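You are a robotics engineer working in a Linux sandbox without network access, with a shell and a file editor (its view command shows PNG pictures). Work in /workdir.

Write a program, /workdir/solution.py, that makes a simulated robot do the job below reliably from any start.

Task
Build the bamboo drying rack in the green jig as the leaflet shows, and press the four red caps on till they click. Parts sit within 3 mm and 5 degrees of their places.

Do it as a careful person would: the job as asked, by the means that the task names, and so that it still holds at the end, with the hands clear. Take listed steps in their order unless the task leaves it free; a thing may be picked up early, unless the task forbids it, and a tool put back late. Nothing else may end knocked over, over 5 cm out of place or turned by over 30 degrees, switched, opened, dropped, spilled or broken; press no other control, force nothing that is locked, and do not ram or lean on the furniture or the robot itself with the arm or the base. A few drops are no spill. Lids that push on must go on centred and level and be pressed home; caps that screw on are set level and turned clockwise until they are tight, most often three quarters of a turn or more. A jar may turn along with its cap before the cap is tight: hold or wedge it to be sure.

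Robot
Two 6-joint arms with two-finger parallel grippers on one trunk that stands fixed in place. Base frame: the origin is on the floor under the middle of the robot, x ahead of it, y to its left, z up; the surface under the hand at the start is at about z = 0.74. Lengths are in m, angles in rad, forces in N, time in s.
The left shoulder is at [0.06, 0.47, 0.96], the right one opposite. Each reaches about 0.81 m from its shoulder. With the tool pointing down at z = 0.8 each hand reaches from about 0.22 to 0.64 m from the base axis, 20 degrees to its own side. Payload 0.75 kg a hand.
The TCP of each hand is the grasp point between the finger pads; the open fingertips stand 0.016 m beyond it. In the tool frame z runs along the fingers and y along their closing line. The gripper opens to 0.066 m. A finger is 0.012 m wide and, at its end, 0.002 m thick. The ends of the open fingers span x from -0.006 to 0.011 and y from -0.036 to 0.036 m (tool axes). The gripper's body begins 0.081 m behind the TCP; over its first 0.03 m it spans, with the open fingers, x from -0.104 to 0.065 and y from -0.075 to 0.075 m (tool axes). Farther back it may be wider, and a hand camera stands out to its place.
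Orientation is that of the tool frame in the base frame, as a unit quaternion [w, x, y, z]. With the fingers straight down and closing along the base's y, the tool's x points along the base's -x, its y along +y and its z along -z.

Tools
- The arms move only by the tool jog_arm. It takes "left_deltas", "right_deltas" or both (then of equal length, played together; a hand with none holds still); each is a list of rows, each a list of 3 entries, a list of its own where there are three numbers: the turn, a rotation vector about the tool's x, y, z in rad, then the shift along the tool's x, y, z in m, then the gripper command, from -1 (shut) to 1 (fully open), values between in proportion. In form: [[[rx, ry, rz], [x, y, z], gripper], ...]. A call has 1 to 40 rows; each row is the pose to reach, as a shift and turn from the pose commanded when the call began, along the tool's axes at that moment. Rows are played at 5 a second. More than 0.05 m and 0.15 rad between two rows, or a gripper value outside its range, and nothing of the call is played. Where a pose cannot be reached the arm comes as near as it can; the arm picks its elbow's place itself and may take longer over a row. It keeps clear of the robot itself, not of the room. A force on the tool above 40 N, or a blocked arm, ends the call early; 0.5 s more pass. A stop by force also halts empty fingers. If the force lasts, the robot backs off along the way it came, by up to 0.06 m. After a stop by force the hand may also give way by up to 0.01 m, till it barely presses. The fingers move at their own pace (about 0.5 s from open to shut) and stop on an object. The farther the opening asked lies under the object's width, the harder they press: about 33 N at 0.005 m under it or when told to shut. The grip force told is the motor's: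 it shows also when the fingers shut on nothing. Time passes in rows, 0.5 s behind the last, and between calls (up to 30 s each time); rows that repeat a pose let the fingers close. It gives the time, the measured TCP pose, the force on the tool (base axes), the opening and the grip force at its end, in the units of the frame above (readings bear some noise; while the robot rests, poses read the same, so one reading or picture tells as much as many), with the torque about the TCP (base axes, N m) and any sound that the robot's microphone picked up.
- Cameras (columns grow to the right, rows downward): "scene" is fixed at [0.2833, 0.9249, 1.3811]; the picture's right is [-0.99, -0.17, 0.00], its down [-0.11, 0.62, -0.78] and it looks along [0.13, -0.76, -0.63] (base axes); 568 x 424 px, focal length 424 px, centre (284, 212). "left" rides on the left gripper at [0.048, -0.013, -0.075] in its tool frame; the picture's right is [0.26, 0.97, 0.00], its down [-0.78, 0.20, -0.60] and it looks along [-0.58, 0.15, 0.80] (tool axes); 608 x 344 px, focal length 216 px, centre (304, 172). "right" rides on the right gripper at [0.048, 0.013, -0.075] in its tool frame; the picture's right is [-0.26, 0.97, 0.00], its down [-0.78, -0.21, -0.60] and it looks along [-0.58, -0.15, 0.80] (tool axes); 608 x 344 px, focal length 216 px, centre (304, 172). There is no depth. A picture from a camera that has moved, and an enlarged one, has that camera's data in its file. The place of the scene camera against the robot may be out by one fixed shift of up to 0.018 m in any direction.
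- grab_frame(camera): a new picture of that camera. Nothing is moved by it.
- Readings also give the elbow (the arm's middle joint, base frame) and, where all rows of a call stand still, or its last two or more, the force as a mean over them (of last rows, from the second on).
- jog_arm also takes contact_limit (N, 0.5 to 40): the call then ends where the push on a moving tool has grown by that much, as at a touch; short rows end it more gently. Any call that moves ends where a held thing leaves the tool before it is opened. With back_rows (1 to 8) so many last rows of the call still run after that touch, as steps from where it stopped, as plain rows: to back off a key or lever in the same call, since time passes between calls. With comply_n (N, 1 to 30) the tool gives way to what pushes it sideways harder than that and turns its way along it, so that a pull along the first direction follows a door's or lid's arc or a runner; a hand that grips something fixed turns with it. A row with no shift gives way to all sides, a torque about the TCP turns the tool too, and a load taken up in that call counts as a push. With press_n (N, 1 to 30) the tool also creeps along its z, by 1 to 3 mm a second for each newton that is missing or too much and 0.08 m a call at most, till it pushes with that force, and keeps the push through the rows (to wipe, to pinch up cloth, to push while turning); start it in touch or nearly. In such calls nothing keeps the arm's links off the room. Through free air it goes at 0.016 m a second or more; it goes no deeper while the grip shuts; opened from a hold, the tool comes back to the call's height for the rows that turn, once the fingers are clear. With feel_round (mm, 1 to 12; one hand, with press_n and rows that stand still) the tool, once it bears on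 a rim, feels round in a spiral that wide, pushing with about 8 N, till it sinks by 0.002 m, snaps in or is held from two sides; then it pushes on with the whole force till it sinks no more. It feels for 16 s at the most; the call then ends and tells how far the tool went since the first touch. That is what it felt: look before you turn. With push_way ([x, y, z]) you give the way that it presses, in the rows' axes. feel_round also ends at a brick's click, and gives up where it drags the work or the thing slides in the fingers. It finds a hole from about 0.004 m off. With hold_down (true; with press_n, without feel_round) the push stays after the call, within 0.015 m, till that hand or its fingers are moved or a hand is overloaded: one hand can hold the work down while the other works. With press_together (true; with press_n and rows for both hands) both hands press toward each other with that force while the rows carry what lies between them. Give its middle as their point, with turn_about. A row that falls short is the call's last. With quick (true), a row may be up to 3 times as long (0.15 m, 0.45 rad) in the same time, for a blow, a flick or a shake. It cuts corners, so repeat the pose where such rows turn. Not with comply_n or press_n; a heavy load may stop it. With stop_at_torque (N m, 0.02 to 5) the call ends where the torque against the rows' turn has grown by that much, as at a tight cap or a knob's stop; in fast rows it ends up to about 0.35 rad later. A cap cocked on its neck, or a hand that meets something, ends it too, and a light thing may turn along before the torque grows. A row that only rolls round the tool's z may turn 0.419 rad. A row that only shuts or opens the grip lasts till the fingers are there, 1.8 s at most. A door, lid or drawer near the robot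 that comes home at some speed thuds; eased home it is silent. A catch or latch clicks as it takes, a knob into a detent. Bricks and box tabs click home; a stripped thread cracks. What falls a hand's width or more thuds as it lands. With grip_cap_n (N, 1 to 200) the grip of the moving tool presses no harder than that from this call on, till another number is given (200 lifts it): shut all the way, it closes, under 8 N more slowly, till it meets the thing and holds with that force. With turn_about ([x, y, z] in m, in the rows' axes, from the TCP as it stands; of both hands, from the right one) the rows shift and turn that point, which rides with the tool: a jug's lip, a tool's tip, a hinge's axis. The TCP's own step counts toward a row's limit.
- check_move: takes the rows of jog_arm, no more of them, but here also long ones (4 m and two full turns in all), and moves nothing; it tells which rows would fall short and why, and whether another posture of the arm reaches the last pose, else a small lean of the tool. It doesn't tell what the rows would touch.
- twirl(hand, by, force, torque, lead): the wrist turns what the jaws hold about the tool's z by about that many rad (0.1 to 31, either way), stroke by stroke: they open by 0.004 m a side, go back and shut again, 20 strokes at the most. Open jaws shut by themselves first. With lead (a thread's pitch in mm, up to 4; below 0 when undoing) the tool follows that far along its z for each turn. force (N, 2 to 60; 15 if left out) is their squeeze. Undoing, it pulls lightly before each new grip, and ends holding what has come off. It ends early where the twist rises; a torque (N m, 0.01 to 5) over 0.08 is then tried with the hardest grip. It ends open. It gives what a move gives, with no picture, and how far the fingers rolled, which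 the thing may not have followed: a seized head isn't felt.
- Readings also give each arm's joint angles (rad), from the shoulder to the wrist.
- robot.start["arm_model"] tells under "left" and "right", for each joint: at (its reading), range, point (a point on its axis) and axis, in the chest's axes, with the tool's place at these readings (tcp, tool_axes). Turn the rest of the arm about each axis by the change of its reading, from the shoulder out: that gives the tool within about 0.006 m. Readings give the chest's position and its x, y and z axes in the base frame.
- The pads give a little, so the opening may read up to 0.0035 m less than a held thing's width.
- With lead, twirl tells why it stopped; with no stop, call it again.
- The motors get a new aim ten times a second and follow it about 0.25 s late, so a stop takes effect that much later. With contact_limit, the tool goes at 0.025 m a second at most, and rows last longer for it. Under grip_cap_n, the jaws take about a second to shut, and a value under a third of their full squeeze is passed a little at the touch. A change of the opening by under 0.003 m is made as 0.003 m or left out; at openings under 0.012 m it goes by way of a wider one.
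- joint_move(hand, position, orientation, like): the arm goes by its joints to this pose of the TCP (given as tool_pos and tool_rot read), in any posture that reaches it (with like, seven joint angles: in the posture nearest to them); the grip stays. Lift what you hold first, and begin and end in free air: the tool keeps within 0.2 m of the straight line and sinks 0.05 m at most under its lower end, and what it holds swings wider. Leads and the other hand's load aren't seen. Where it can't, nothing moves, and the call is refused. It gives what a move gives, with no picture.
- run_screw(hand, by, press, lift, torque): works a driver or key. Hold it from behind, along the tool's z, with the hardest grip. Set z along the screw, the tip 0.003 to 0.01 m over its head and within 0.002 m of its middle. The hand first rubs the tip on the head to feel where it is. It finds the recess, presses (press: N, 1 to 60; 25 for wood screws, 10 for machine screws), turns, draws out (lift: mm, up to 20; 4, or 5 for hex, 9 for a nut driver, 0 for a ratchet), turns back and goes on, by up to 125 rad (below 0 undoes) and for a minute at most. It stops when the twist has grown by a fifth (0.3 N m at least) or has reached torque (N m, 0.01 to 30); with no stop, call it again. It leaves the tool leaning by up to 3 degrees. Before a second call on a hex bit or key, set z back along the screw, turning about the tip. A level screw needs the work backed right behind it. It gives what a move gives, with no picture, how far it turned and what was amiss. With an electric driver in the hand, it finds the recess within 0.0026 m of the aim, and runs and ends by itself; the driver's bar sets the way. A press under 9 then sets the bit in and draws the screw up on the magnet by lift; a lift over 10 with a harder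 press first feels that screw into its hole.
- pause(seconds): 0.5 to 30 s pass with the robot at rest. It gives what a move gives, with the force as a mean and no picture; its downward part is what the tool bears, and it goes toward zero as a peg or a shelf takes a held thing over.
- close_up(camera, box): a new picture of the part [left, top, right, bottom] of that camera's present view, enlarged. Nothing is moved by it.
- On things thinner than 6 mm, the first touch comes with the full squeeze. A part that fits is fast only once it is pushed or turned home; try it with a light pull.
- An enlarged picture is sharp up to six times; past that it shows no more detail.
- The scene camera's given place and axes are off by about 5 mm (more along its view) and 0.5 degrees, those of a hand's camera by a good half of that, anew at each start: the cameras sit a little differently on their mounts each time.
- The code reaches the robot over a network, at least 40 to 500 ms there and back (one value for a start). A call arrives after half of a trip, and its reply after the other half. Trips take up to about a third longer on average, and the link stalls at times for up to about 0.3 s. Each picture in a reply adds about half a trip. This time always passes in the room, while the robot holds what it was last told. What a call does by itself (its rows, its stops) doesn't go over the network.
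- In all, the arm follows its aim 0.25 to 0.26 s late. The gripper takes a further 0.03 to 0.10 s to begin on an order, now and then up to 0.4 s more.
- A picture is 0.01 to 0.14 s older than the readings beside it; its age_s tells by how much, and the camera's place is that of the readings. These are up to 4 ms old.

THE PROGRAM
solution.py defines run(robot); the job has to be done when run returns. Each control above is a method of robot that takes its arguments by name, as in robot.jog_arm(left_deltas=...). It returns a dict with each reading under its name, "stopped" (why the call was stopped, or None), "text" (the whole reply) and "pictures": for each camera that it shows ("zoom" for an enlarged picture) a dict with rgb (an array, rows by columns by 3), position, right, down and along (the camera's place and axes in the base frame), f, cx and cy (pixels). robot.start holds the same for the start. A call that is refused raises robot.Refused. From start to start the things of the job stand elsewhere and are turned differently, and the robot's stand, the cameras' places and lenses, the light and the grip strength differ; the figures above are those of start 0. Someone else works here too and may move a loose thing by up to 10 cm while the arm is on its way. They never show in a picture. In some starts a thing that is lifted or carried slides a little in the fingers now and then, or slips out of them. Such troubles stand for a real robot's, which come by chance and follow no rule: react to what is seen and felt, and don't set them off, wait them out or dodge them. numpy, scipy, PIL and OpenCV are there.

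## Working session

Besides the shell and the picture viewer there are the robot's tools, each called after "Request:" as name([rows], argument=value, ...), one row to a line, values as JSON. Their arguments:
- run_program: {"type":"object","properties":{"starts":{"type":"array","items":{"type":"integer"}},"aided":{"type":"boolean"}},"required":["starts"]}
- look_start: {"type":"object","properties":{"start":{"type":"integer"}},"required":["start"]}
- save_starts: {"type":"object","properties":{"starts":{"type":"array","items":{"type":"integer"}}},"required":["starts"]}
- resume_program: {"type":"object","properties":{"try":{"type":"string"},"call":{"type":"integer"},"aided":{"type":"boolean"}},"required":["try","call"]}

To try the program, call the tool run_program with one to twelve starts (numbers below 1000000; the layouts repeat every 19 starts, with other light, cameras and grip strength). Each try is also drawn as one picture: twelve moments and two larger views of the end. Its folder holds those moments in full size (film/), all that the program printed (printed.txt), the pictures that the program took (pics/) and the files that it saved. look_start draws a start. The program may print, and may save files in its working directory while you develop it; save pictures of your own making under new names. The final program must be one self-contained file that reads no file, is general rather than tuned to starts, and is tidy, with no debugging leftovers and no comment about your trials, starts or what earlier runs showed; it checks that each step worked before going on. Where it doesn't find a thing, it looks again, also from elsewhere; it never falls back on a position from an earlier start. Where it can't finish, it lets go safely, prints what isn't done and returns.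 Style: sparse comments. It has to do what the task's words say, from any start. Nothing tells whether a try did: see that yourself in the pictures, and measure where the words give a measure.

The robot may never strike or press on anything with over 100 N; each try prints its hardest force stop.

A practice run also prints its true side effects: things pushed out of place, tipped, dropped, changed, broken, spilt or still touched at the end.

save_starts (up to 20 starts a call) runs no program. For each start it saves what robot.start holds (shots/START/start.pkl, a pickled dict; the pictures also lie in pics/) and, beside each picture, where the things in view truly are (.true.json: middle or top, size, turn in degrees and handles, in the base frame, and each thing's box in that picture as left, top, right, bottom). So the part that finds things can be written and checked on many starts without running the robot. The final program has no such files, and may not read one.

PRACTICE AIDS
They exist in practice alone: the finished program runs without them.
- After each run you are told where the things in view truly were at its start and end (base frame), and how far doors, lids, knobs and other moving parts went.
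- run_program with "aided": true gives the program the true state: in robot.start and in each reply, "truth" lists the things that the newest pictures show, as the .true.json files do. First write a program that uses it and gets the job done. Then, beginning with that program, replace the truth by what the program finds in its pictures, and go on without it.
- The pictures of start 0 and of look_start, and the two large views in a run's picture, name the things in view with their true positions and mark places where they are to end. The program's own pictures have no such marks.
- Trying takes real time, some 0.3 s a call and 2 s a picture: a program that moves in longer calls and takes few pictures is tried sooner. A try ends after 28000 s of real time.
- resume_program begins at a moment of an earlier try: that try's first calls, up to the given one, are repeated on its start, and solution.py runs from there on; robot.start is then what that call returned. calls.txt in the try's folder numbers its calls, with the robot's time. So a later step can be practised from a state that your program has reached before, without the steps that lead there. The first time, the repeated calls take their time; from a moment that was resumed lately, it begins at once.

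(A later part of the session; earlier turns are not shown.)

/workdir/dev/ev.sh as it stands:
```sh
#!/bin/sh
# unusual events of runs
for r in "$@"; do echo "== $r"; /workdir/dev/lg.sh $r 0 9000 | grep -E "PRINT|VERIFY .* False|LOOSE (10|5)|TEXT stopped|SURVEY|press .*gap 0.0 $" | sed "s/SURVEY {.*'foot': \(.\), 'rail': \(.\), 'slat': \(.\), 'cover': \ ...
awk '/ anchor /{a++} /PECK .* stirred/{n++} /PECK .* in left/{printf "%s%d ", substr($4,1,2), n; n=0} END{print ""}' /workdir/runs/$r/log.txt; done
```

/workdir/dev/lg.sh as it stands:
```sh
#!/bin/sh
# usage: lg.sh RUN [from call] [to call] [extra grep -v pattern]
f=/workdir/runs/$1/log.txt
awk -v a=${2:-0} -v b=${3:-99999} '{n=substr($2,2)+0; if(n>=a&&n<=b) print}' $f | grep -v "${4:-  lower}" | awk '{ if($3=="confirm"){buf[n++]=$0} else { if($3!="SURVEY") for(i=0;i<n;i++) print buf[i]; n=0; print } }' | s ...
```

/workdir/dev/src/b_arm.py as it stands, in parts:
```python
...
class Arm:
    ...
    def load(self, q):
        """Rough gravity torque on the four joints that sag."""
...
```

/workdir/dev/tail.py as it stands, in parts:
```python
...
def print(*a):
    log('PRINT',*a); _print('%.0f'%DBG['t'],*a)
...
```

Request:
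run_program(starts=[27,29,33,34], aided=true)

```text
start 27: the program ran to its end; ended at 1856 s after 1100 calls; force stops 0; side effects: none; picture: runs/028_start27/film.png
truly, at the start (base frame, m): dowelled foot middle [0.629, 0.348, 0.767], turned 4.0 degrees; notched rail middle [0.469, 0.52, 0.748], turned 6.0 degrees; green cover strip middle [0.433, 0.648, 0.756], turned 1.0 degrees; dowelled foot middle [0.578, 0.003, 0.767], turned 28.0 degrees; notched rail middle [0.46, 0.574, 0.748], turned 0.0 degrees; green cover strip middle [0.469, 0.726, 0.75], turned 0.0 degrees; bamboo slat middle [0.405, 0.108, 0.756], turned 0.0 degrees; bamboo slat middle [0.405, 0.054, 0.756], turned 0.0 degrees; bamboo slat middle [0.405, 0.0, 0.756], turned 0.0 degrees; bamboo slat middle [0.391, -0.055, 0.756], turned 7.0 degrees; bamboo slat middle [0.405, -0.108, 0.756], turned 0.0 degrees; dowel cap middle [0.404, 0.146, 0.749], turned 91.0 degrees; dowel cap middle [0.634, 0.17, 0.749], turned -1.0 degrees; dowel cap middle [0.323, -0.163, 0.749], turned 75.0 degrees; dowel cap middle [0.548, -0.171, 0.749], turned 88.0 degrees; red cracker pack middle [0.36, -0.225, 0.75], turned -2.0 degrees
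truly, at the end (base frame, m): dowelled foot middle [0.41, 0.192, 0.779], turned 90.0 degrees; notched rail middle [0.485, 0.315, 0.778], turned -90.0 degrees; green cover strip middle [0.485, 0.315, 0.79], turned -90.0 degrees; dowelled foot middle [0.41, 0.437, 0.779], turned 90.0 degrees; notched rail middle [0.335, 0.315, 0.778], turned -90.0 degrees; green cover strip middle [0.336, 0.314, 0.79], turned -90.0 degrees; bamboo slat middle [0.411, 0.398, 0.782], turned 0.0 degrees; bamboo slat middle [0.411, 0.356, 0.782], turned 0.0 degrees; bamboo slat middle [0.411, 0.314, 0.782], turned 0.0 degrees; bamboo slat middle [0.41, 0.273, 0.782], turned 0.0 degrees; bamboo slat middle [0.411, 0.231, 0.782], turned 0.0 degrees; dowel cap middle [0.485, 0.437, 0.803], turned -177.0 degrees; dowel cap middle [0.335, 0.437, 0.803], turned 58.0 degrees; dowel cap middle [0.485, 0.192, 0.803], turned 121.0 degrees; dowel cap middle [0.335, 0.192, 0.803], turned 87.0 degrees; noodle cracker box right front ear middle [0.324, -0.466, 0.741], turned to -0.0 degrees (shut 90.0, open 0.0)
truly, parts that move: noodle cracker box right front ear turns from 90 (shut) to 0 (open) degrees: -0 at the start, -0 to -0 on the way, -0 at the end
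cpu 99

start 29: the program ran to its end; ended at 2068 s after 1322 calls; force stops 0; side effects: none; picture: runs/028_start29/film.png
truly, at the start (base frame, m): dowelled foot middle [0.449, 0.424, 0.767], turned 99.0 degrees; notched rail middle [0.412, 0.361, 0.748], turned 1.0 degrees; green cover strip middle [0.466, 0.493, 0.756], turned 4.0 degrees; dowelled foot middle [0.564, -0.044, 0.767], turned -8.0 degrees; notched rail middle [0.637, 0.349, 0.748], turned 89.0 degrees; green cover strip middle [0.411, 0.581, 0.751], turned 8.0 degrees; bamboo slat middle [0.422, -0.057, 0.756], turned 0.0 degrees; bamboo slat middle [0.405, -0.096, 0.756], turned 0.0 degrees; bamboo slat middle [0.388, -0.153, 0.756], turned 2.0 degrees; bamboo slat middle [0.41, -0.204, 0.756], turned -5.0 degrees; bamboo slat middle [0.417, -0.298, 0.751], turned -7.0 degrees; dowel cap middle [0.382, -0.015, 0.749], turned 179.0 degrees; dowel cap middle [0.57, -0.191, 0.749], turned -26.0 degrees; dowel cap middle [0.619, -0.119, 0.749], turned -156.0 degrees; dowel cap middle [0.627, -0.227, 0.749], turned -23.0 degrees; red cracker pack middle [0.36, -0.375, 0.75], turned -2.0 degrees
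truly, at the end (base frame, m): dowelled foot middle [0.411, 0.042, 0.779], turned 90.0 degrees; notched rail middle [0.485, 0.164, 0.778], turned -90.0 degrees; green cover strip middle [0.486, 0.164, 0.79], turned -90.0 degrees; dowelled foot middle [0.41, 0.286, 0.779], turned 90.0 degrees; notched rail middle [0.336, 0.164, 0.778], turned 90.0 degrees; green cover strip middle [0.336, 0.165, 0.79], turned 90.0 degrees; bamboo slat middle [0.41, 0.247, 0.782], turned 0.0 degrees; bamboo slat middle [0.409, 0.205, 0.782], turned 0.0 degrees; bamboo slat middle [0.41, 0.164, 0.782], turned 0.0 degrees; bamboo slat middle [0.41, 0.121, 0.782], turned 0.0 degrees; bamboo slat middle [0.41, 0.08, 0.782], turned 0.0 degrees; dowel cap middle [0.485, 0.286, 0.803], turned -122.0 degrees; dowel cap middle [0.57, -0.191, 0.749], turned -26.0 degrees; dowel cap middle [0.619, -0.119, 0.749], turned -156.0 degrees; dowel cap middle [0.627, -0.227, 0.749], turned -23.0 degrees; yellow cracker pack middle [0.36, -0.465, 0.75], turned 2.0 degrees
1106 Trouble: a cover has been moved.
1272 Trouble: a cover did not go in.
1544 Trouble: a cap has been moved.
1635 Trouble: a cap has been moved.
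1726 Trouble: a cap has been moved.
1817 Trouble: a cap has been moved.
1907 Trouble: a cap has been moved.
1996 Trouble: a cap has been moved.
2063 Stopped: a cap could not be seated. Not done: cap, cap, cap.
cpu 154

start 33: the program ran to its end; ended at 1520 s after 1110 calls; force stops 0; side effects: none; picture: runs/028_start33/film.png
truly, at the start (base frame, m): dowelled foot middle [0.601, 0.177, 0.767], turned 8.0 degrees; notched rail middle [0.426, 0.308, 0.748], turned -1.0 degrees; green cover strip middle [0.435, 0.44, 0.756], turned 5.0 degrees; dowelled foot middle [0.596, -0.067, 0.767], turned -1.0 degrees; notched rail middle [0.509, 0.367, 0.748], turned -175.0 degrees; green cover strip middle [0.435, 0.493, 0.756], turned 0.0 degrees; bamboo slat middle [0.405, -0.092, 0.756], turned 0.0 degrees; bamboo slat middle [0.432, -0.154, 0.756], turned -1.0 degrees; bamboo slat middle [0.515, -0.204, 0.753], turned -2.0 degrees; bamboo slat middle [0.383, -0.251, 0.756], turned 2.0 degrees; bamboo slat middle [0.368, -0.34, 0.75], turned 0.0 degrees; dowel cap middle [0.745, -0.265, 0.749], turned 154.0 degrees; dowel cap middle [0.675, -0.294, 0.749], turned -38.0 degrees; dowel cap middle [0.546, 0.016, 0.749], turned -129.0 degrees; dowel cap middle [0.584, -0.247, 0.749], turned -62.0 degrees; red cracker pack middle [0.36, -0.425, 0.75], turned -2.0 degrees
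truly, at the end (base frame, m): dowelled foot middle [0.411, -0.007, 0.779], turned 90.0 degrees; notched rail middle [0.336, 0.115, 0.778], turned -90.0 degrees; green cover strip middle [0.435, 0.44, 0.756], turned 5.0 degrees; dowelled foot middle [0.411, 0.237, 0.779], turned 90.0 degrees; notched rail middle [0.486, 0.114, 0.778], turned 90.0 degrees; green cover strip middle [0.435, 0.493, 0.756], turned 0.0 degrees; bamboo slat middle [0.411, 0.198, 0.782], turned 0.0 degrees; bamboo slat middle [0.411, 0.156, 0.782], turned 0.0 degrees; bamboo slat middle [0.411, 0.115, 0.782], turned 0.0 degrees; bamboo slat middle [0.411, 0.073, 0.782], turned 180.0 degrees; bamboo slat middle [0.367, -0.346, 0.752], turned 0.0 degrees; dowel cap middle [0.745, -0.265, 0.749], turned 154.0 degrees; dowel cap middle [0.675, -0.294, 0.749], turned -38.0 degrees; dowel cap middle [0.383, -0.19, 0.749], turned -84.0 degrees; yellow cracker pack middle [0.36, -0.515, 0.75], turned 2.0 degrees; red cracker pack middle [0.36, -0.425, 0.75], turned -2.0 degrees
1062 Trouble: a slat is not where it was expected.
1199 Trouble: a slat is not where it was expected.
1256 Trouble: a slat is not where it was expected.
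1394 Trouble: a slat is not where it was expected.
1454 Trouble: a slat has been moved.
1515 Trouble: a slat has been moved.
1515 Stopped: a slat could not be seated. Not done: slat, cover, cover, cap, cap, cap, cap.
cpu 100

start 34: the program ran to its end; ended at 1590 s after 1078 calls; force stops 0; side effects: none; picture: runs/028_start34/film.png
truly, at the start (base frame, m): dowelled foot middle [0.602, 0.366, 0.767], turned 162.0 degrees; notched rail middle [0.441, 0.52, 0.748], turned 6.0 degrees; green cover strip middle [0.436, 0.642, 0.756], turned -3.0 degrees; dowelled foot middle [0.607, 0.035, 0.767], turned -5.0 degrees; notched rail middle [0.458, 0.588, 0.748], turned 1.0 degrees; green cover strip middle [0.44, 0.727, 0.75], turned 0.0 degrees; bamboo slat middle [0.398, 0.113, 0.756], turned -5.0 degrees; bamboo slat middle [0.415, 0.051, 0.756], turned 0.0 degrees; bamboo slat middle [0.413, 0.003, 0.756], turned 2.0 degrees; bamboo slat middle [0.408, -0.064, 0.756], turned 2.0 degrees; bamboo slat middle [0.379, -0.125, 0.756], turned -6.0 degrees; dowel cap middle [0.557, 0.132, 0.749], turned 35.0 degrees; dowel cap middle [0.513, -0.167, 0.749], turned 14.0 degrees; dowel cap middle [0.707, 0.145, 0.749], turned 84.0 degrees; dowel cap middle [0.546, 0.054, 0.749], turned -53.0 degrees; red cracker pack middle [0.36, -0.225, 0.75], turned -2.0 degrees
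truly, at the end (base frame, m): dowelled foot middle [0.409, 0.194, 0.779], turned 90.0 degrees; notched rail middle [0.484, 0.317, 0.778], turned -90.0 degrees; green cover strip middle [0.484, 0.317, 0.79], turned 90.0 degrees; dowelled foot middle [0.409, 0.438, 0.779], turned 90.0 degrees; notched rail middle [0.334, 0.317, 0.778], turned -90.0 degrees; green cover strip middle [0.418, -0.007, 0.752], turned -89.0 degrees; bamboo slat middle [0.409, 0.4, 0.782], turned 0.0 degrees; bamboo slat middle [0.409, 0.359, 0.782], turned 0.0 degrees; bamboo slat middle [0.409, 0.317, 0.782], turned 0.0 degrees; bamboo slat middle [0.409, 0.274, 0.782], turned 0.0 degrees; bamboo slat middle [0.409, 0.233, 0.782], turned 0.0 degrees; dowel cap middle [0.557, 0.132, 0.749], turned 35.0 degrees; dowel cap middle [0.513, -0.167, 0.749], turned 14.0 degrees; dowel cap middle [0.707, 0.145, 0.749], turned 84.0 degrees; dowel cap middle [0.546, 0.054, 0.749], turned -53.0 degrees; noodle cracker box right front ear middle [0.325, -0.466, 0.741], turned to -0.0 degrees (shut 90.0, open 0.0)
truly, parts that move: noodle cracker box right front ear turns from 90 (shut) to 0 (open) degrees: -0 at the start, -0 to -0 on the way, -0 at the end; noodle cracker box front wall turns from 90 (shut) to 0 (open) degrees: -0 at the start, -0 to -0 on the way, -0 at the end
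135 Trouble: a cap is out of reach.
245 Trouble: a foot is not where it was expected.
896 Trouble: a slat has been moved.
1147 Trouble: the left arm stopped.
1306 Trouble: the left arm stopped.
1440 Trouble: a cover is out of reach.
1581 Stopped: no cover was found. Not done: cover, cap, cap, cap, cap.
cpu 137
```

```bash
cd /workdir && dev/ev.sh 028_start27 028_start29 028_start33 028_start34; dev/lg.sh 028_start29 1180 1240 | head -40
```

```text
== 028_start27
#74 SURVEY 22524 | #542 VERIFY slat False [0.9 -1.2 -0.1] yaw -0.1 | #546 VERIFY slat False [0.9 -0.9 -0. ] yaw -0.2 | #1071 VERIFY slat False [1.7 -0. 0. ] yaw -0.1 | #1071 VERIFY slat False [1.9 -0.3 0.1] yaw 0.0 | #1085 VERIFY slat False [1.8 -0.2 0.1] yaw 0.0 | #1085 VERIFY slat False [1.9 -0.3 0. ] yaw 0.0 | 
ra15 ra3 sl2 sl2 sl1 sl2 sl1 co16 co3 ca1 ca6 ca3 ca2 
== 028_start29
#74 SURVEY 22524 | #773 PRINT Trouble: a cover has been moved. | #802 SURVEY 00014 | #886 PRINT Trouble: a cover did not go in. | #926 SURVEY 00014 | #948 LOOSE 10 fit 461 [-19.1 -0.4 -0. ] share 0.92 n 78 | #1062 PRINT Trouble: a cap has been moved. | #1070 VERIFY slat False [-1.2 -1.6 0.1] yaw 0.1 | #1091 SURVEY 00103 | #1107 PRINT Trouble: a cap has been moved. | #1115 VERIFY slat False [-0.9 -1.5 -0. ] yaw 0.2 | #1136 SURVEY 00103 | #1152 PRINT Trouble: a cap has been moved. | #1160 VERIFY slat False [-1.1 -1.5 -0. ] yaw 0.2 | #1181 SURVEY 00103 | #1197 PRINT Trouble: a cap has been moved. | #1205 VERIFY slat False [-1.2 -1.6 0.1] yaw 0.2 | #1226 SURVEY 00103 | #1242 PRINT Trouble: a cap has been moved. | #1250 VERIFY slat False [-0.8 -1.5 -0. ] yaw 0.2 | #1271 SURVEY 00103 | #1287 PRINT Trouble: a cap has been moved. | #1295 VERIFY slat False [-1.1 -1.5 0. ] yaw 0.2 | #1316 SURVEY 00103 | #1321 PRINT Stopped: a cap could not be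 seated. Not done: cap, cap, cap. | 
ra1 ra2 sl2 sl1 sl1 sl1 sl1 co2 co17 ca4 
== 028_start33
#74 SURVEY 22524 | #192 LOOSE 5 fit 109 [0.5 0.6 0.9] share 0.94 n 168 | #684 VERIFY slat False [-2.3 0.5 -0.2] yaw 179.9 | #689 VERIFY slat False [-2.3 0.1 -0.3] yaw 179.9 | #780 LOOSE 5 fit 292 [0.7 8.5 5.1] share 0.56 n 20 | #801 PRINT Trouble: a slat is not where it was expected. | #829 SURVEY 00124 | #904 PRINT Trouble: a slat is not where it was expected. | #932 SURVEY 00124 | #936 PRINT Trouble: a slat is not where it was expected. | #964 SURVEY 00124 | #1020 LOOSE 5 fit 462 [-0.6 2.1 7.5] share 0.62 n 15 | #1039 PRINT Trouble: a slat is not where it was expected. | #1067 SURVEY 00124 | #1073 PRINT Trouble: a slat has been moved. | #1102 SURVEY 00124 | #1108 PRINT Trouble: a slat has been moved. | #1108 PRINT Stopped: a slat could not be seated. Not done: slat, cover, cover, cap, cap, cap, cap. | 
ra1 ra6 sl2 sl1 sl1 sl1 
== 028_start34
#74 SURVEY 22524 | #87 PRINT Trouble: a cap is out of reach. | #149 LOOSE 5 fit 104 [0.3 -4.5 -2.4] share 0.80 n 179 | #169 PRINT Trouble: a foot is not where it was expected. | #196 SURVEY 02524 | #218 SURVEY 02524 | #256 SURVEY 12524 | #635 PRINT Trouble: a slat has been moved. | #643 VERIFY slat False [1.1 1.4 0.1] yaw -0.1 | #664 SURVEY 00224 | #669 VERIFY slat False [1.3 1.3 0.2] yaw -0.2 | #810 TEXT stopped in row 4 (left hand): the held thing left the tool;  | #810 PRINT Trouble: the left arm stopped. | #839 SURVEY 00024 | #913 TEXT stopped in row 6 (left hand): the held thing left the tool;  | #913 PRINT Trouble: the left arm stopped. | #941 SURVEY 00014 | #989 PRINT Trouble: a cover is out of reach. | #1017 SURVEY 00004 | #1039 SURVEY 00004 | #1077 SURVEY 00004 | #1077 PRINT Stopped: no cover was found. Not done: cover, cap, cap,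 cap, cap. | 
ra4 ra1 sl3 sl1 sl2 sl2 sl1 co2 
#1181 SURVEY {'foot': 0, 'rail': 0, 'slat': 1, 'cover': 0, 'cap': 3}
#1186 confirm slat fit 619 [411.3 204.8 778.2] yaw -0.6 roll -0.0 pitch -0.1 share 1.00 shown 0.70 colour 0.97
#1186 VERIFY slat True [-0.5 -1.7 -0. ] yaw 0.0 roll 0.0 pitch -0.0
#1191 confirm cap fit 625 [619.5 -125. 741.4] yaw -0.0 roll -0.0 pitch 0.0 share 0.99 shown 1.00 colour 0.96
#1195 WAY relay cap [619.5 -125. 741.4] yaw -0.0 roll -0.0 pitch 0.0 right cost 2.7 lean 30 at [-4.3 -2.5 21.9] open 0.044 -> [381.3 -17.7 740.2] yaw 30.0 roll 0.0 pitch 
#1197 pregrasp fit 626 [-0.2 3.8 0.5] mm [0. -0. 0.] deg share 0.97 shown 0.00 colour 0.97
#1197 PRINT Trouble: a cap has been moved.
#1205 confirm slat fit 634 [410.4 120.8 778.9] yaw -0.3 roll -0.2 pitch -0.1 share 0.98 shown 0.75 colour 0.97
#1205 VERIFY slat True [-0.3 -1.8 0.1] yaw 0.3 roll -0.0 pitch -0.0
#1205 confirm slat fit 638 [411.1 162.8 777.8] yaw -0.7 roll -4.0 pitch -0.5 share 0.96 shown 0.75 colour 0.97
#1205 VERIFY slat True [-0. -1.4 0.1] yaw -0.1 roll -0.0 pitch -0.0
#1205 confirm slat fit 640 [410.9 79.7 778.6] yaw -0.4 roll -0.3 pitch -0.1 share 0.93 shown 0.75 colour 0.96
#1205 VERIFY slat True [0.3 -1. 0.1] yaw 0.2 roll -0.0 pitch -0.0
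#1205 confirm slat fit 643 [412.7 247.3 778.4] yaw -0.4 roll 0.4 pitch 0.0 share 0.91 shown 0.75 colour 0.91
#1205 VERIFY slat True [0.4 -1.2 0.1] yaw 0.2 roll 0.0 pitch -0.0
#1205 confirm slat fit 648 [410.3 204.7 779.2] yaw -0.4 roll -0.1 pitch -0.0 share 0.97 shown 0.75 colour 0.87
#1205 VERIFY slat False [-1.2 -1.6 0.1] yaw 0.2 roll -0.0 pitch -0.0
#1205 confirm cap fit 651 [488.1 285.3 795. ] yaw 59.4 roll 0.0 pitch 0.0 share 0.99 shown 1.00 colour 0.96
#1205 VERIFY cap True [0.9 -0.2 0.2] yaw 60.0 roll 0.0 pitch 0.0
#1226 SURVEY {'foot': 0, 'rail': 0, 'slat': 1, 'cover': 0, 'cap': 3}
#1231 confirm slat fit 664 [411.3 204.8 778.2] yaw -0.6 roll -0.2 pitch -0.1 share 0.99 shown 0.70 colour 0.97
#1231 VERIFY slat True [-0.4 -1.7 -0. ] yaw 0.1 roll -0.0 pitch -0.0
#1236 confirm cap fit 670 [619.3 -124.9 741.5] yaw -0.0 roll 0.0 pitch 0.0 share 1.00 shown 1.00 colour 0.95
#1240 WAY relay cap [619.3 -124.9 741.5] yaw -0.0 roll 0.0 pitch 0.0 right cost 2.7 lean 30 at [-4.3 -2.5 21.9] open 0.044 -> [381.3 -17.7 740.2] yaw 30.0 roll 0.0 pitch 
```

```bash
cd /workdir && for r in 028_start27 028_start29 028_start33 028_start34; do grep -E "adjust" runs/$r/log.txt | tail -1; grep pregrasp runs/$r/log.txt | awk '{print $2,$6,$7,$8,$9,$10}' | sed 's/mm.*//' | tr '\n' ' '; echo; done; dev/lg.sh 028_start29 740 960 | grep -v "VERIFY\|confirm" | head -70
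```

```text
  93.0 #53 adjust 24 cost 63 [413.7 319.2 751.6] yaw 0.4 roll 0.0 pitch 0.0
#81 [ 0.5 -0.2 0.3]  #123 [-0.3 -0.6 0.2]  #168 [-0.2 -0.3 -0.1]  #211 [-0.6 0.1 0.2]  #302 [-0.4 0.2 0. ]  #354 [0.1 0. 0.3]  #407 [ 0.2 -0.4 1. ] #452 [0.1 0.2 0.5]  #498 [ 0.7 -0.1 1.3]  #548 [0.6 1.5 0.7]  #582 [ 0.6 -0.1 1.3]  #619 [ 0.6 -0.1 0.7]  #675 [-0.2 0. 0.3]  #771 [ 0. -0.2 0.1]  #805 [0.2 0.3 0.5]  #861 [ 0.4 0.3 -0.1]  #909 [ 0.2 0.2 -0.6]  #969 [ 0.2 -0.1 -0.2]  #1017 [-0.7 0.4 -1.3]  
  84.0 #53 adjust 24 cost 93 [411.3 164.5 752.2] yaw -0.6 roll 0.0 pitch 0.0
#81 [ 0.3 0.3 -0.1]  #123 [-0.1 2.4 0.5]  #164 [-0.7 0.4 1.1]  #210 [-0.7 0. -0.4]  #259 [-0.6 -0. 0.2]  #309 [-0.4 -0.4 0.7]  #361 [1. 0.4 0.7]  #397 [-0.1 -0.6 0.5]  #440 [ 2.5 -0.4 1. ] #479 [-0. -0.3 0.8]  #524 [ 2.3 -0.5 1.1]  #560 [-0.1 -0.4 0.6]  #612 [2.1 1. 1.6]  #648 [ 0. -0.1 1. ] #719 [ 0. -0.4 -0. ] #773 [ 1.1 0. -1.2]  #809 [-0. 0.1 0.1]  #933 [ 0. -0.2 0.2]  #1005 [ 0.2 -0.5 -0.1]  #1062 [-0.2 4.1 0.5]  #1107 [-0.4 3.9 0.3]  #1152 [-0. 4. 0.5]  #1197 [-0.2 3.8 0.5]  #1242 [-0.1 3.8 0.5]  #1287 [-0.3 3.8 0.4]  
  76.8 #53 adjust 24 cost 82 [414.8 114.7 751.1] yaw -0.1 roll 0.0 pitch 0.0
#87 [-0.5 -1.6 -0.8]  #132 [ 0.7 0.1 -0.4]  #176 [-0.3 -0.9 -0.3]  #213 [ 0.1 0. -0. ] #256 [-0.2 0.2 -0.6]  #305 [-0.7 0.4 0.4]  #359 [-1.6 -0.7 0.6]  #397 [ 0.3 -0. 0.8]  #447 [-1.2 -1. 1.1]  #483 [-0.1 0.5 0.4]  #539 [-0.9 -0.9 0.9]  #575 [0.1 0.1 0.7]  #643 [0.4 0.7 0.6]  #691 [-1.3 -0.9 0.9]  #728 [-0.2 -0.8 0.9]  #764 [-0.1 -0.7 0.4]  #835 [ 0. -0.8 -0.8]  #871 [0.5 0. 0.2]  #970 [-0.5 0. 1.1]  #1005 [-0. -0.3 0.1]  #1073 [0. 0.3 0.8]  #1108 [-0.4 -0.1 0.9]  
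  77.4 #53 adjust 24 cost 104 [418.3 306.4 750.9] yaw -1.0 roll 0.0 pitch 0.0
#93 [ 0.2 -0.1 0.6]  #136 [0. 0.4 0. ]  #263 [ 0.1 -0.3 -0.4]  #305 [-0.7 -0.4 0.3]  #376 [-0.8 -0.3 0.4]  #426 [-0.3 -0. 0.5]  #480 [-0.4 -0. 0.7]  #529 [-0.9 -0.3 0.4]  #577 [-1.2 -0.8 -0.3]  #635 [-0.8 -1.1 0.9]  #671 [-0.3 -0.1 0.6]  #704 [-0.7 -1.4 0.7]  #741 [-0.5 -0.4 0.3]  #799 [-0.5 0.1 0.4]  #846 [-0.7 -0.1 0.1]  #900 [-0.7 -0.4 -0.1]  #952 [-0.6 1.7 0.2]  
#743 PECK cover stirred left -3.3
#744 PECK cover stirred left -5.1
#745 in_hand fit 318 [0.1 -1. 0.1] mm [0.3 0.2 0.2] deg share 0.98 n 98
#745 PECK cover high end left -3.4
#753 PECK cover in left -0.8
#754 seated cover [0.9 0.2 1.2] yaw -0.3 roll 0.1 pitch 0.0 lag -3.8
#770 WAY relay cover [417.3 577.5 747. ] yaw 7.1 roll -40.9 pitch -0.2 left cost 9.4 lean 40 at [49.7 -0. 17.1] open 0.044 -> [436.3 -142.7 740.2] yaw 90.0 roll 0.0 pitch
#773 pregrasp fit 331 [1.1 0. -1.2] mm [0.1 0.1 0. ] deg share 0.01 shown 0.00 colour 0.00
#773 PRINT Trouble: a cover has been moved.
#802 SURVEY {'foot': 0, 'rail': 0, 'slat': 0, 'cover': 1, 'cap': 4}
#807 WAY direct cover [413.4 598.1 739.6] yaw 4.7 roll 1.0 pitch -0.2 left cost 0.0 lean 0 at [-21. 0. 17.] open 0.044 -> [337. 165.3 786.2] yaw -90.6 roll 0.0 pitch 0.0
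#809 pregrasp fit 381 [-0. 0.1 0.1] mm [0.7 -0. 0. ] deg share 0.77 shown 0.00 colour 0.86
#816 picked cover gap 22.8
#820 in_hand fit 382 [0. -0.7 -0.7] mm [-0. -0. 0.2] deg share 0.65 n 64
#820 try 1 fit 383 [-0.7 -0. -2.8] mm [-0.1 3.1 1. ] deg share 0.73 n 71
#820 LOOSE 1 fit 383 [-0.7 -0. -2.8] mm [-0.1 3.1 1. ] deg share 0.73 n 71
#820 try 10 fit 384 [-9.1 -0.3 -3. ] mm [-0. 1.5 0.6] deg share 0.80 n 78
#820 try 10 fit 385 [-9.1 -0.3 -3. ] mm [-0. 1.5 0.6] deg share 0.79 n 77
#820 try 10 fit 386 [-9.1 -0.3 -3. ] mm [-0. 1.5 0.6] deg share 0.79 n 77
#822 in_hand fit 387 [-0.3 -0.1 -0.7] mm [-0.3 -0.2 0.9] deg share 0.77 n 75
#822 try 1 fit 388 [-0.3 -0. -0.9] mm [-0.2 -0.4 0.9] deg share 0.82 n 80
#822 LOOSE 1 fit 388 [-0.3 -0. -0.9] mm [-0.2 -0.4 0.9] deg share 0.82 n 80
#822 anchor [1.2 -0.2 -0. ] mm [0. -0. -0.] deg
#829 PECK cover stirred left -2.8
#830 PECK cover stirred left -6.3
#831 in_hand fit 390 [-0.1 -0.4 0.4] mm [0.2 0.4 -0.2] deg share 0.59 n 57
#831 try 1 fit 391 [-0.9 0.2 -1.6] mm [0. 4.3 1. ] deg share 0.75 n 71
#831 LOOSE 1 fit 391 [-0.9 0.2 -1.6] mm [0. 4.3 1. ] deg share 0.75 n 71
#831 try 10 fit 392 [-10.3 -0.2 -0. ] mm [0.2 3.1 0.7] deg share 0.70 n 64
#831 try 10 fit 393 [-10.4 -0.2 0.1] mm [0.2 3.2 0.7] deg share 0.69 n 63
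#831 try 10 fit 394 [-10.4 -0.2 0. ] mm [0.2 3.2 0.7] deg share 0.69 n 63
#831 PECK cover high end left 2.8
#840 in_hand fit 395 [-0.3 0.1 -0.3] mm [-0. -0.1 1.1] deg share 0.78 n 77
#840 try 1 fit 396 [-0.4 0.2 -0.4] mm [-0. -0.1 1.1] deg share 0.78 n 76
#840 try 10 fit 397 [-18.8 -0.6 0.8] mm [-0. -2.5 0.4] deg share 0.92 n 73
#840 try 10 fit 398 [-18.8 -0.6 0.9] mm [-0. -2.5 0.4] deg share 0.94 n 75
#840 try 10 fit 399 [-18.8 -0.6 0.8] mm [-0. -2.5 0.4] deg share 0.94 n 75
#840 anchor [0.9 -1. 0.1] mm [0.1 0. 0. ] deg
#850 PECK cover stirred left -2.3
#851 PECK cover stirred left -2.3
#852 PECK cover stirred left -2.5
#853 PECK cover stirred left -2.3
#854 PECK cover stirred left -9.1
#855 in_hand fit 401 [-0.1 -0.6 0.6] mm [0.3 0.9 -0.5] deg share 0.61 n 56
#855 try 1 fit 402 [-0.9 -0. -1.2] mm [0.2 4.9 0.7] deg share 0.80 n 77
#855 LOOSE 1 fit 402 [-0.9 -0. -1.2] mm [0.2 4.9 0.7] deg share 0.80 n 77
#855 PECK cover high end left 2.1
#868 in_hand fit 403 [-0.4 0. -0.4] mm [0. 0.2 0.9] deg share 0.79 n 77
#868 try 1 fit 404 [-0.3 0. -0.4] mm [0. 0.2 0.9] deg share 0.79 n 77
#868 anchor [0.7 -1.5 -0.1] mm [0.1 0. 0. ] deg
#876 PECK cover stirred left -3.6
#877 in_hand fit 406 [-0.1 -0.6 0.5] mm [0.3 0.6 -0.1] deg share 0.66 n 61
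#877 try 1 fit 407 [-0.6 -0.1 -0.8] mm [0.1 3.1 0.7] deg share 0.77 n 71
#877 LOOSE 1 fit 407 [-0.6 -0.1 -0.8] mm [0.1 3.1 0.7] deg share 0.77 n 71
#877 try 10 fit 408 [-5.8 -0.3 0.3] mm [0.2 2.7 0.6] deg share 0.75 n 66
#877 try 10 fit 409 [-5.8 -0.3 0.3] mm [0.2 2.7 0.6] deg share 0.75 n 66
#877 try 10 fit 410 [-5.7 -0.3 0.5] mm [0.2 2.8 0.6] deg share 0.72 n 63
#877 PECK cover high end left 2.6
#886 PRINT Trouble: a cover did not go in.
#926 SURVEY {'foot': 0, 'rail': 0, 'slat': 0, 'cover': 1, 'cap': 4}
#931 WAY direct cover [413.2 595.7 739.1] yaw 5.0 roll 0.0 pitch -0.3 left cost 1.5 lean 5 at [-20. 0. 17.5] open 0.044 -> [337. 165. 786.2] yaw 89.4 roll 0.0 pitch 0.0
#933 pregrasp fit 456 [0. -0.2 0.2] mm [0.1 -0. 0. ] deg share 0.72 shown 0.00 colour 0.86
#942 picked cover gap 22.8
#946 in_hand fit 457 [0. -0.6 -0.4] mm [0.1 -0.1 0.1] deg share 0.70 n 76
#946 try 1 fit 458 [-0.7 0.2 -3. ] mm [-0.2 3.1 1. ] deg share 0.83 n 85
#946 LOOSE 1 fit 458 [-0.7 0.2 -3. ] mm [-0.2 3.1 1. ] deg share 0.83 n 85
#948 in_hand fit 459 [-0.3 0.3 -0.8] mm [-0.2 -0.3 0.9] deg share 0.65 n 64
#948 try 1 fit 460 [-0.4 0.3 -1.1] mm [0. -0.4 0.9] deg share 0.65 n 64
#948 try 10 fit 461 [-19.1 -0.4 -0. ] mm [-0.5 -3.4 0. ] deg share 0.92 n 78
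#948 LOOSE 10 fit 461 [-19.1 -0.4 -0. ] mm [-0.5 -3.4 0. ] deg share 0.92 n 78
```

```bash
cd /workdir && python dev/show.py 028_start29 625 626; cp pics/a.png pics/b.png; dev/lg.sh 028_start29 800 810 | grep confirm | cut -c1-130; cat dev/tr.py
```

```text
#807 confirm cover fit 380 [413.4 598.1 739.6] yaw 4.7 roll 1.0 pitch -0.2 share 0.78 shown 1.00 colour 0.89
import pickle,sys,numpy as np
run=sys.argv[1]
d=pickle.load(open('/workdir/runs/%s/dbg.pkl'%run,'rb'))
J=np.array([float(sys.argv[2]),float(sys.argv[3]),.752])
for n in map(int,sys.argv[4:]):
    out=[]
    for name,c,yaw,tilt in d['truths'].get(n,[]):
        c=(np.array(c)-J)*1e3
        if abs(c[0])<100 and abs(c[1])<140 and 'slat' not in name: out.append('%s(%.0f,%.0f,%.0f y%s)'%(name.split()[-1][:4],*c,yaw))
    print(n,' '.join(out))
```

View /workdir/pics/b.png

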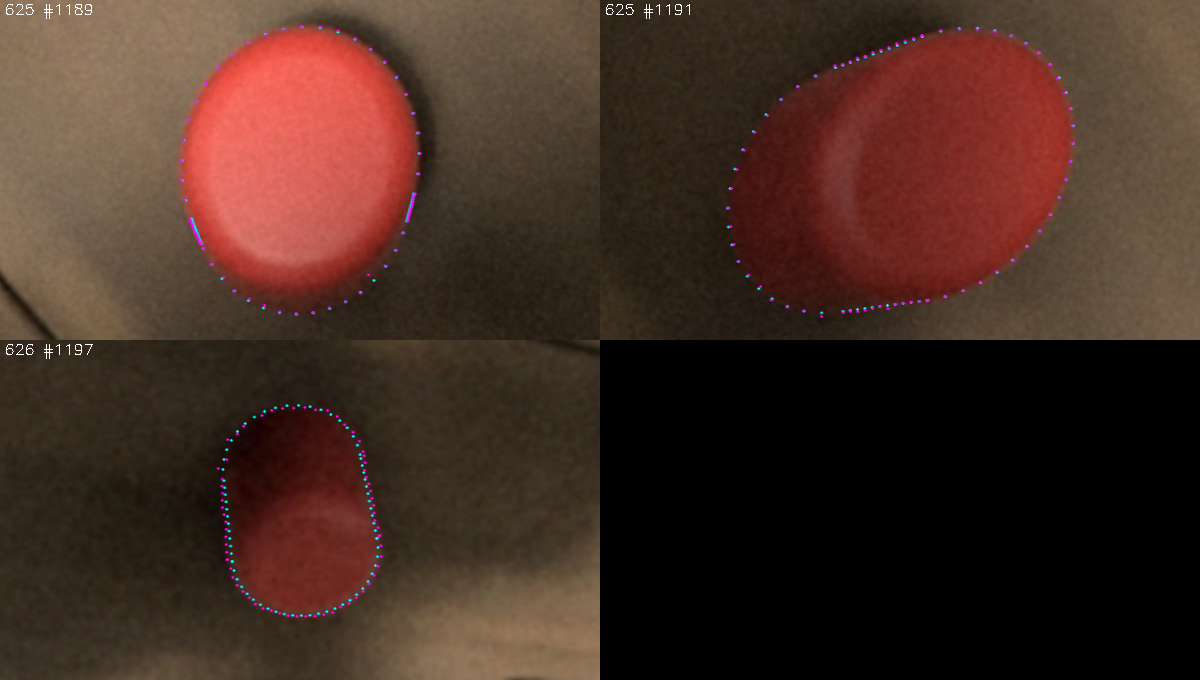

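```bash
cd /workdir && cat > /tmp/v.py <<'EOF'
import pickle,sys,numpy as np
np.set_printoptions(precision=2,suppress=True,linewidth=200)
d=pickle.load(open('runs/028_start29/dbg.pkl','rb'))
J={j[0]:j for j in d['joints']}
for n in (1189,1191,1197):
    v=d['views'][n]; j=J[max(k for k in J if k<n)]
    print(n,v['hand'],v['T'][:3,3],'q',j[3],j[1])
for n in sorted(d['views']):
    if n<54 and d['views'][n]['hand']=='right':
        j=J[max(k for k in J if k<n)]; print(n,d['views'][n]['T'][:3,3],j[3])
for n in (802,804,806,807,809):
    print(n,[(c,y,t) for name,c,y,t in d['truths'].get(n,[]) if 'cover' in name])
EOF
python /tmp/v.py; python dev/show.py 028_start29 380
```

```text
1189 right [ 0.6  -0.15  0.95] q [0.49 0.83 0.96 0.21 1.1  2.56] right
1191 right [ 0.54 -0.08  0.96] q [0.65 0.77 1.04 0.15 1.07 2.75] right
1197 right [ 0.54 -0.15  0.85] q [ 0.56  0.93  1.03 -0.01  0.65  0.1 ] right
30 [0.16 0.02 1.06] [ 1.32  0.52  1.05 -0.17  1.39  0.75]
32 [0.29 0.05 0.91] [ 1.16  0.75  1.16 -0.33  0.74  0.69]
34 [0.33 0.01 0.91] [ 1.03  0.79  1.09  0.04  0.86 -0.03]
36 [ 0.37 -0.04  0.9 ] [ 0.91  0.76  1.17  0.31  0.91 -0.72]
38 [ 0.4  -0.04  0.96] [ 0.89  0.83  0.84  0.23  1.25 -0.74]
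40 [ 0.46 -0.1   0.92] [ 0.7   0.83  0.98  0.56  1.17 -1.34]
42 [ 0.35 -0.07  0.93] [ 0.88  0.53  1.49  0.34  0.62 -0.52]
44 [ 0.37 -0.2   0.98] [ 0.65  0.26  1.75  0.59  0.84 -1.16]
46 [ 0.26 -0.16  0.97] [0.96 0.1  2.03 0.02 0.44 0.04]
48 [ 0.25 -0.02  0.92] [ 1.17  0.49  1.6  -0.48  0.57  0.9 ]
50 [0.16 0.06 0.91] [ 1.43  0.69  1.3  -0.63  0.99  1.51]
52 [0.33 0.04 0.93] [ 1.05  0.94  0.73 -0.15  1.2   0.6 ]
802 [([0.486, 0.164, 0.79], -90.0, 0), ([0.386, 0.597, 0.744], 5.0, 0)]
804 [([0.486, 0.164, 0.79], -90.0, 0), ([0.386, 0.597, 0.744], 5.0, 0)]
806 [([0.486, 0.164, 0.79], -90.0, 0), ([0.386, 0.597, 0.744], 5.0, 0)]
807 [([0.486, 0.164, 0.79], -90.0, 0), ([0.386, 0.597, 0.744], 5.0, 0)]
809 [([0.486, 0.164, 0.79], -90.0, 0), ([0.386, 0.597, 0.744], 5.0, 0)]
```

View /workdir/pics/a.png

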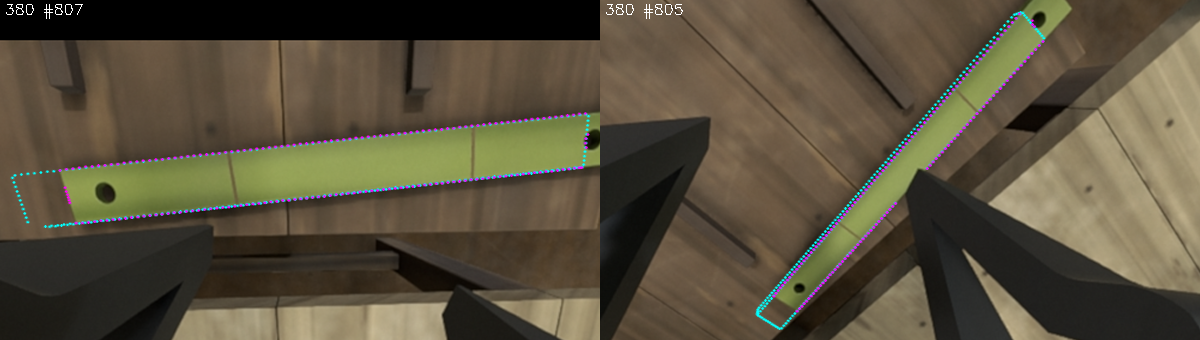

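```bash
cd /workdir && dev/lg.sh 028_start33 755 1110 | grep -v "VERIFY\| try " | cut -c1-150 | awk '!/confirm/ || /slat/' | grep -v "confirm slat.*\[41" | head -60; cat > dev/tn.py <<'EOF'
import pickle,sys
d=pickle.load(open('/workdir/runs/%s/dbg.pkl'%sys.argv[1],'rb'))
name,a,b=sys.argv[2],int(sys.argv[3]),int(sys.argv[4]); last=None
cond=sys.argv[5] if len(sys.argv)>5 else 'True'
for n in sorted(d['truths']):
    if a<=n<=b:
        s=[(c,yaw,t) for nm,c,yaw,t in d['truths'][n] if name in nm and eval(cond,dict(x=c[0],y=c[1],z=c[2]))]
        if s and s!=last: print(n,s); last=s
EOF
python dev/tn.py 028_start33 slat 755 1110 'y<-0.1 or z>0.79'
```

```text
#762 confirm slat fit 288 [370. -343.8 752. ] yaw -1.0 roll -92.3 pitch 0.0 share 0.89 shown 1.00 colour 0.47
#762 WAY relay slat [370. -343.8 752. ] yaw -1.0 roll -92.3 pitch 0.0 right cost 2.0 lean 0 at [0. 0. 17.] open 0.044 -> [369. -338.1 747.2] yaw -0.3 
#764 pregrasp fit 290 [-0.1 -0.7 0.4] mm [0.6 -0. -0. ] deg share 0.84 shown 0.00 colour 0.00
#776 picked slat gap 6.8
#780 in_hand fit 291 [0.1 0.3 2.6] mm [-0.7 0.2 -0. ] deg share 0.35 n 9
#780 LOOSE 5 fit 292 [0.7 8.5 5.1] mm [10.4 1.9 -6.5] deg share 0.56 n 20
#801 confirm slat fit 298 [369.9 -345.5 745.9] yaw 1.9 roll -85.6 pitch 6.5 share 0.61 shown 1.00 colour 0.39
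#801 PRINT Trouble: a slat is not where it was expected.
#829 SURVEY {'foot': 0, 'rail': 0, 'slat': 1, 'cover': 2, 'cap': 4}
#833 confirm slat fit 341 [371.3 -347.5 751.7] yaw 3.8 roll -90.8 pitch -0.0 share 0.91 shown 1.00 colour 0.52
#833 WAY relay slat [371.3 -347.5 751.7] yaw 3.8 roll -90.8 pitch -0.0 right cost 2.0 lean 0 at [0. 0. 17.] open 0.044 -> [369. -338.1 747.2] yaw -0.3
#835 pregrasp fit 343 [0. -0.8 -0.8] mm [-0.5 -0. 0. ] deg share 0.83 shown 0.00 colour 0.00
#846 picked slat gap 6.8
#850 in_hand fit 344 [0.5 0.3 2.3] mm [-0.4 0.3 -0.1] deg share 0.37 n 11
#869 confirm slat fit 350 [367. -344.7 752.4] yaw 0.0 roll -91.0 pitch -0.2 share 0.79 shown 1.00 colour 0.45
#869 WAY relay slat [367. -344.7 752.4] yaw 0.0 roll -91.0 pitch -0.2 right cost 2.0 lean 0 at [0. 0. 17.] open 0.044 -> [369. -338.1 747.2] yaw -0.3 
#871 pregrasp fit 353 [0.5 0. 0.2] mm [-0.6 0.1 -0.1] deg share 0.82 shown 0.00 colour 0.00
#883 picked slat gap 6.8
#887 in_hand fit 354 [1.8 -0.5 -3.5] mm [-1.1 -0.1 0.1] deg share 0.43 n 18
#904 confirm slat fit 361 [373.1 -335.4 762.9] yaw -0.9 roll -86.3 pitch 0.3 share 0.60 shown 1.00 colour 0.00
#904 PRINT Trouble: a slat is not where it was expected.
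#932 SURVEY {'foot': 0, 'rail': 0, 'slat': 1, 'cover': 2, 'cap': 4}
#936 confirm slat fit 402 [372.9 -334.7 765.1] yaw -0.8 roll -91.5 pitch 0.0 share 0.61 shown 1.00 colour 0.00
#936 PRINT Trouble: a slat is not where it was expected.
#964 SURVEY {'foot': 0, 'rail': 0, 'slat': 1, 'cover': 2, 'cap': 4}
#968 confirm slat fit 449 [367.3 -332.9 751.2] yaw -0.8 roll 76.6 pitch 0.1 share 0.83 shown 1.00 colour 0.59
#968 WAY relay slat [367.3 -332.9 751.2] yaw -0.8 roll 76.6 pitch 0.1 right cost 2.0 lean 0 at [0. 0. 17.] open 0.044 -> [369. -338.1 747.2] yaw -0.3 
#970 pregrasp fit 450 [-0.5 0. 1.1] mm [0.6 -0. 0.2] deg share 0.84 shown 0.00 colour 0.00
#980 picked slat gap 6.8
#984 in_hand fit 451 [1.4 0.1 -0.6] mm [0.3 0.1 -0. ] deg share 0.39 n 13
#1003 confirm slat fit 458 [369.2 -342. 752. ] yaw -0.3 roll -90.9 pitch 0.1 share 0.85 shown 1.00 colour 0.51
#1003 WAY relay slat [369.2 -342. 752. ] yaw -0.3 roll -90.9 pitch 0.1 right cost 2.0 lean 0 at [0. 0. 17.] open 0.044 -> [369. -338.1 747.2] yaw -0.3
#1005 pregrasp fit 460 [-0. -0.3 0.1] mm [-0.6 -0. 0. ] deg share 0.83 shown 0.00 colour 0.00
#1016 picked slat gap 6.8
#1020 in_hand fit 461 [-0.2 0.3 2.6] mm [-0.9 0.3 0. ] deg share 0.38 n 10
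#1020 LOOSE 5 fit 462 [-0.6 2.1 7.5] mm [-13.4 0.5 -0.1] deg share 0.62 n 15
#1039 confirm slat fit 468 [367.8 -346.5 752. ] yaw 0.2 roll -69.5 pitch 0.1 share 0.74 shown 0.50 colour 0.39
#1039 PRINT Trouble: a slat is not where it was expected.
#1067 SURVEY {'foot': 0, 'rail': 0, 'slat': 1, 'cover': 2, 'cap': 4}
#1071 confirm slat fit 515 [367.4 -344.8 751.1] yaw 0.2 roll 77.0 pitch 0.1 share 0.85 shown 1.00 colour 0.62
#1071 WAY relay slat [367.4 -344.8 751.1] yaw 0.2 roll 77.0 pitch 0.1 right cost 2.0 lean 0 at [0. 0. 17.] open 0.044 -> [369. -338.1 747.2] yaw -0.3 
#1073 pregrasp fit 516 [0. 0.3 0.8] mm [0.2 -0. 0.1] deg share 0.79 shown 0.00 colour 0.00
#1073 PRINT Trouble: a slat has been moved.
#1102 SURVEY {'foot': 0, 'rail': 0, 'slat': 1, 'cover': 2, 'cap': 4}
#1106 confirm slat fit 556 [367.4 -344.6 751.3] yaw 0.2 roll 76.8 pitch 0.0 share 0.81 shown 1.00 colour 0.78
#1106 WAY relay slat [367.4 -344.6 751.3] yaw 0.2 roll 76.8 pitch 0.0 right cost 2.0 lean 0 at [0. 0. 17.] open 0.044 -> [369. -338.1 747.2] yaw -0.3 
#1108 pregrasp fit 557 [-0.4 -0.1 0.9] mm [0.5 -0.1 0.3] deg share 0.77 shown 0.00 colour 0.00
#1108 PRINT Trouble: a slat has been moved.
#1108 PRINT Stopped: a slat could not be seated. Not done: slat, cover, cover, cap, cap, cap, cap.
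755 [([0.37, -0.339, 0.755], -1.0, 89)]
756 [([0.37, -0.339, 0.752], -1.0, 90)]
776 [([0.37, -0.339, 0.753], -1.0, 69)]
777 [([0.37, -0.339, 0.753], -1.0, 70)]
778 [([0.367, -0.341, 0.848], -1.0, 69)]
779 [([0.368, -0.335, 0.831], 0.0, 90)]
781 [([0.366, -0.343, 0.793], 4.0, 90)]
782 [([0.369, -0.344, 0.787], 4.0, 90)]
783 [([0.369, -0.344, 0.78], 4.0, 90)]
784 [([0.371, -0.345, 0.775], 4.0, 90)]
785 [([0.372, -0.344, 0.771], 4.0, 90)]
786 [([0.37, -0.345, 0.767], 4.0, 90)]
787 [([0.371, -0.345, 0.765], 4.0, 90)]
788 [([0.371, -0.345, 0.764], 4.0, 90)]
789 [([0.37, -0.344, 0.762], 4.0, 90)]
790 [([0.37, -0.344, 0.761], 4.0, 90)]
791 [([0.37, -0.344, 0.756], 4.0, 91)]
792 [([0.37, -0.344, 0.752], 4.0, 90)]
846 [([0.37, -0.341, 0.753], 4.0, 70)]
847 [([0.368, -0.342, 0.753], 4.0, 70)]
848 [([0.365, -0.345, 0.851], 4.0, 70)]
849 [([0.37, -0.336, 0.829], 0.0, 90)]
851 [([0.371, -0.338, 0.789], 0.0, 90)]
852 [([0.369, -0.339, 0.783], 0.0, 90)]
853 [([0.368, -0.339, 0.777], 0.0, 90)]
854 [([0.368, -0.341, 0.771], 0.0, 90)]
855 [([0.369, -0.341, 0.766], 0.0, 90)]
856 [([0.37, -0.34, 0.763], 0.0, 90)]
857 [([0.369, -0.339, 0.761], 0.0, 90)]
858 [([0.367, -0.34, 0.758], 0.0, 90)]
859 [([0.367, -0.34, 0.757], 0.0, 90)]
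860 [([0.366, -0.34, 0.755], 0.0, 90)]
861 [([0.366, -0.34, 0.752], 0.0, 90)]
883 [([0.367, -0.339, 0.753], 0.0, 70)]
885 [([0.364, -0.341, 0.85], 0.0, 69)]
886 [([0.371, -0.336, 0.829], 0.0, 90)]
888 [([0.37, -0.333, 0.789], -1.0, 90)]
889 [([0.369, -0.333, 0.783], 0.0, 90)]
890 [([0.367, -0.334, 0.776], 0.0, 90)]
891 [([0.367, -0.334, 0.771], 0.0, 90)]
892 [([0.367, -0.334, 0.765], 0.0, 90)]
893 [([0.367, -0.334, 0.764], 0.0, 90)]
894 [([0.365, -0.335, 0.755], 0.0, 90)]
895 [([0.365, -0.335, 0.752], 0.0, 90)]
896 [([0.366, -0.335, 0.752], 0.0, 90)]
897 [([0.367, -0.334, 0.753], 0.0, 90)]
898 [([0.367, -0.334, 0.752], -1.0, 90)]
980 [([0.367, -0.338, 0.753], -1.0, 109)]
981 [([0.366, -0.338, 0.753], -1.0, 110)]
982 [([0.362, -0.338, 0.851], -1.0, 110)]
983 [([0.37, -0.337, 0.828], 0.0, 90)]
985 [([0.37, -0.337, 0.787], 0.0, 90)]
986 [([0.369, -0.337, 0.781], 0.0, 90)]
987 [([0.368, -0.338, 0.775], 0.0, 90)]
988 [([0.368, -0.338, 0.769], 0.0, 90)]
989 [([0.366, -0.339, 0.764], 0.0, 90)]
990 [([0.367, -0.338, 0.762], 0.0, 90)]
991 [([0.368, -0.337, 0.759], 0.0, 90)]
992 [([0.368, -0.338, 0.758], 0.0, 90)]
993 [([0.368, -0.338, 0.756], 0.0, 90)]
994 [([0.368, -0.338, 0.755], 0.0, 90)]
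995 [([0.368, -0.338, 0.752], 0.0, 90)]
996 [([0.368, -0.337, 0.752], 0.0, 90)]
997 [([0.369, -0.337, 0.752], 0.0, 90)]
1016 [([0.368, -0.336, 0.753], 0.0, 70)]
1018 [([0.365, -0.338, 0.85], 0.0, 69)]
1019 [([0.37, -0.336, 0.829], 0.0, 90)]
1021 [([0.371, -0.343, 0.788], 0.0, 90)]
1022 [([0.37, -0.344, 0.783], 0.0, 90)]
1023 [([0.369, -0.346, 0.776], 0.0, 90)]
1024 [([0.37, -0.345, 0.77], 0.0, 90)]
1025 [([0.369, -0.346, 0.765], 0.0, 90)]
1026 [([0.368, -0.346, 0.762], 0.0, 90)]
1027 [([0.368, -0.346, 0.761], 0.0, 90)]
1028 [([0.369, -0.346, 0.759], 0.0, 90)]
1029 [([0.367, -0.346, 0.757], 0.0, 90)]
1030 [([0.367, -0.346, 0.755], 0.0, 90)]
1031 [([0.367, -0.346, 0.752], 0.0, 90)]
```

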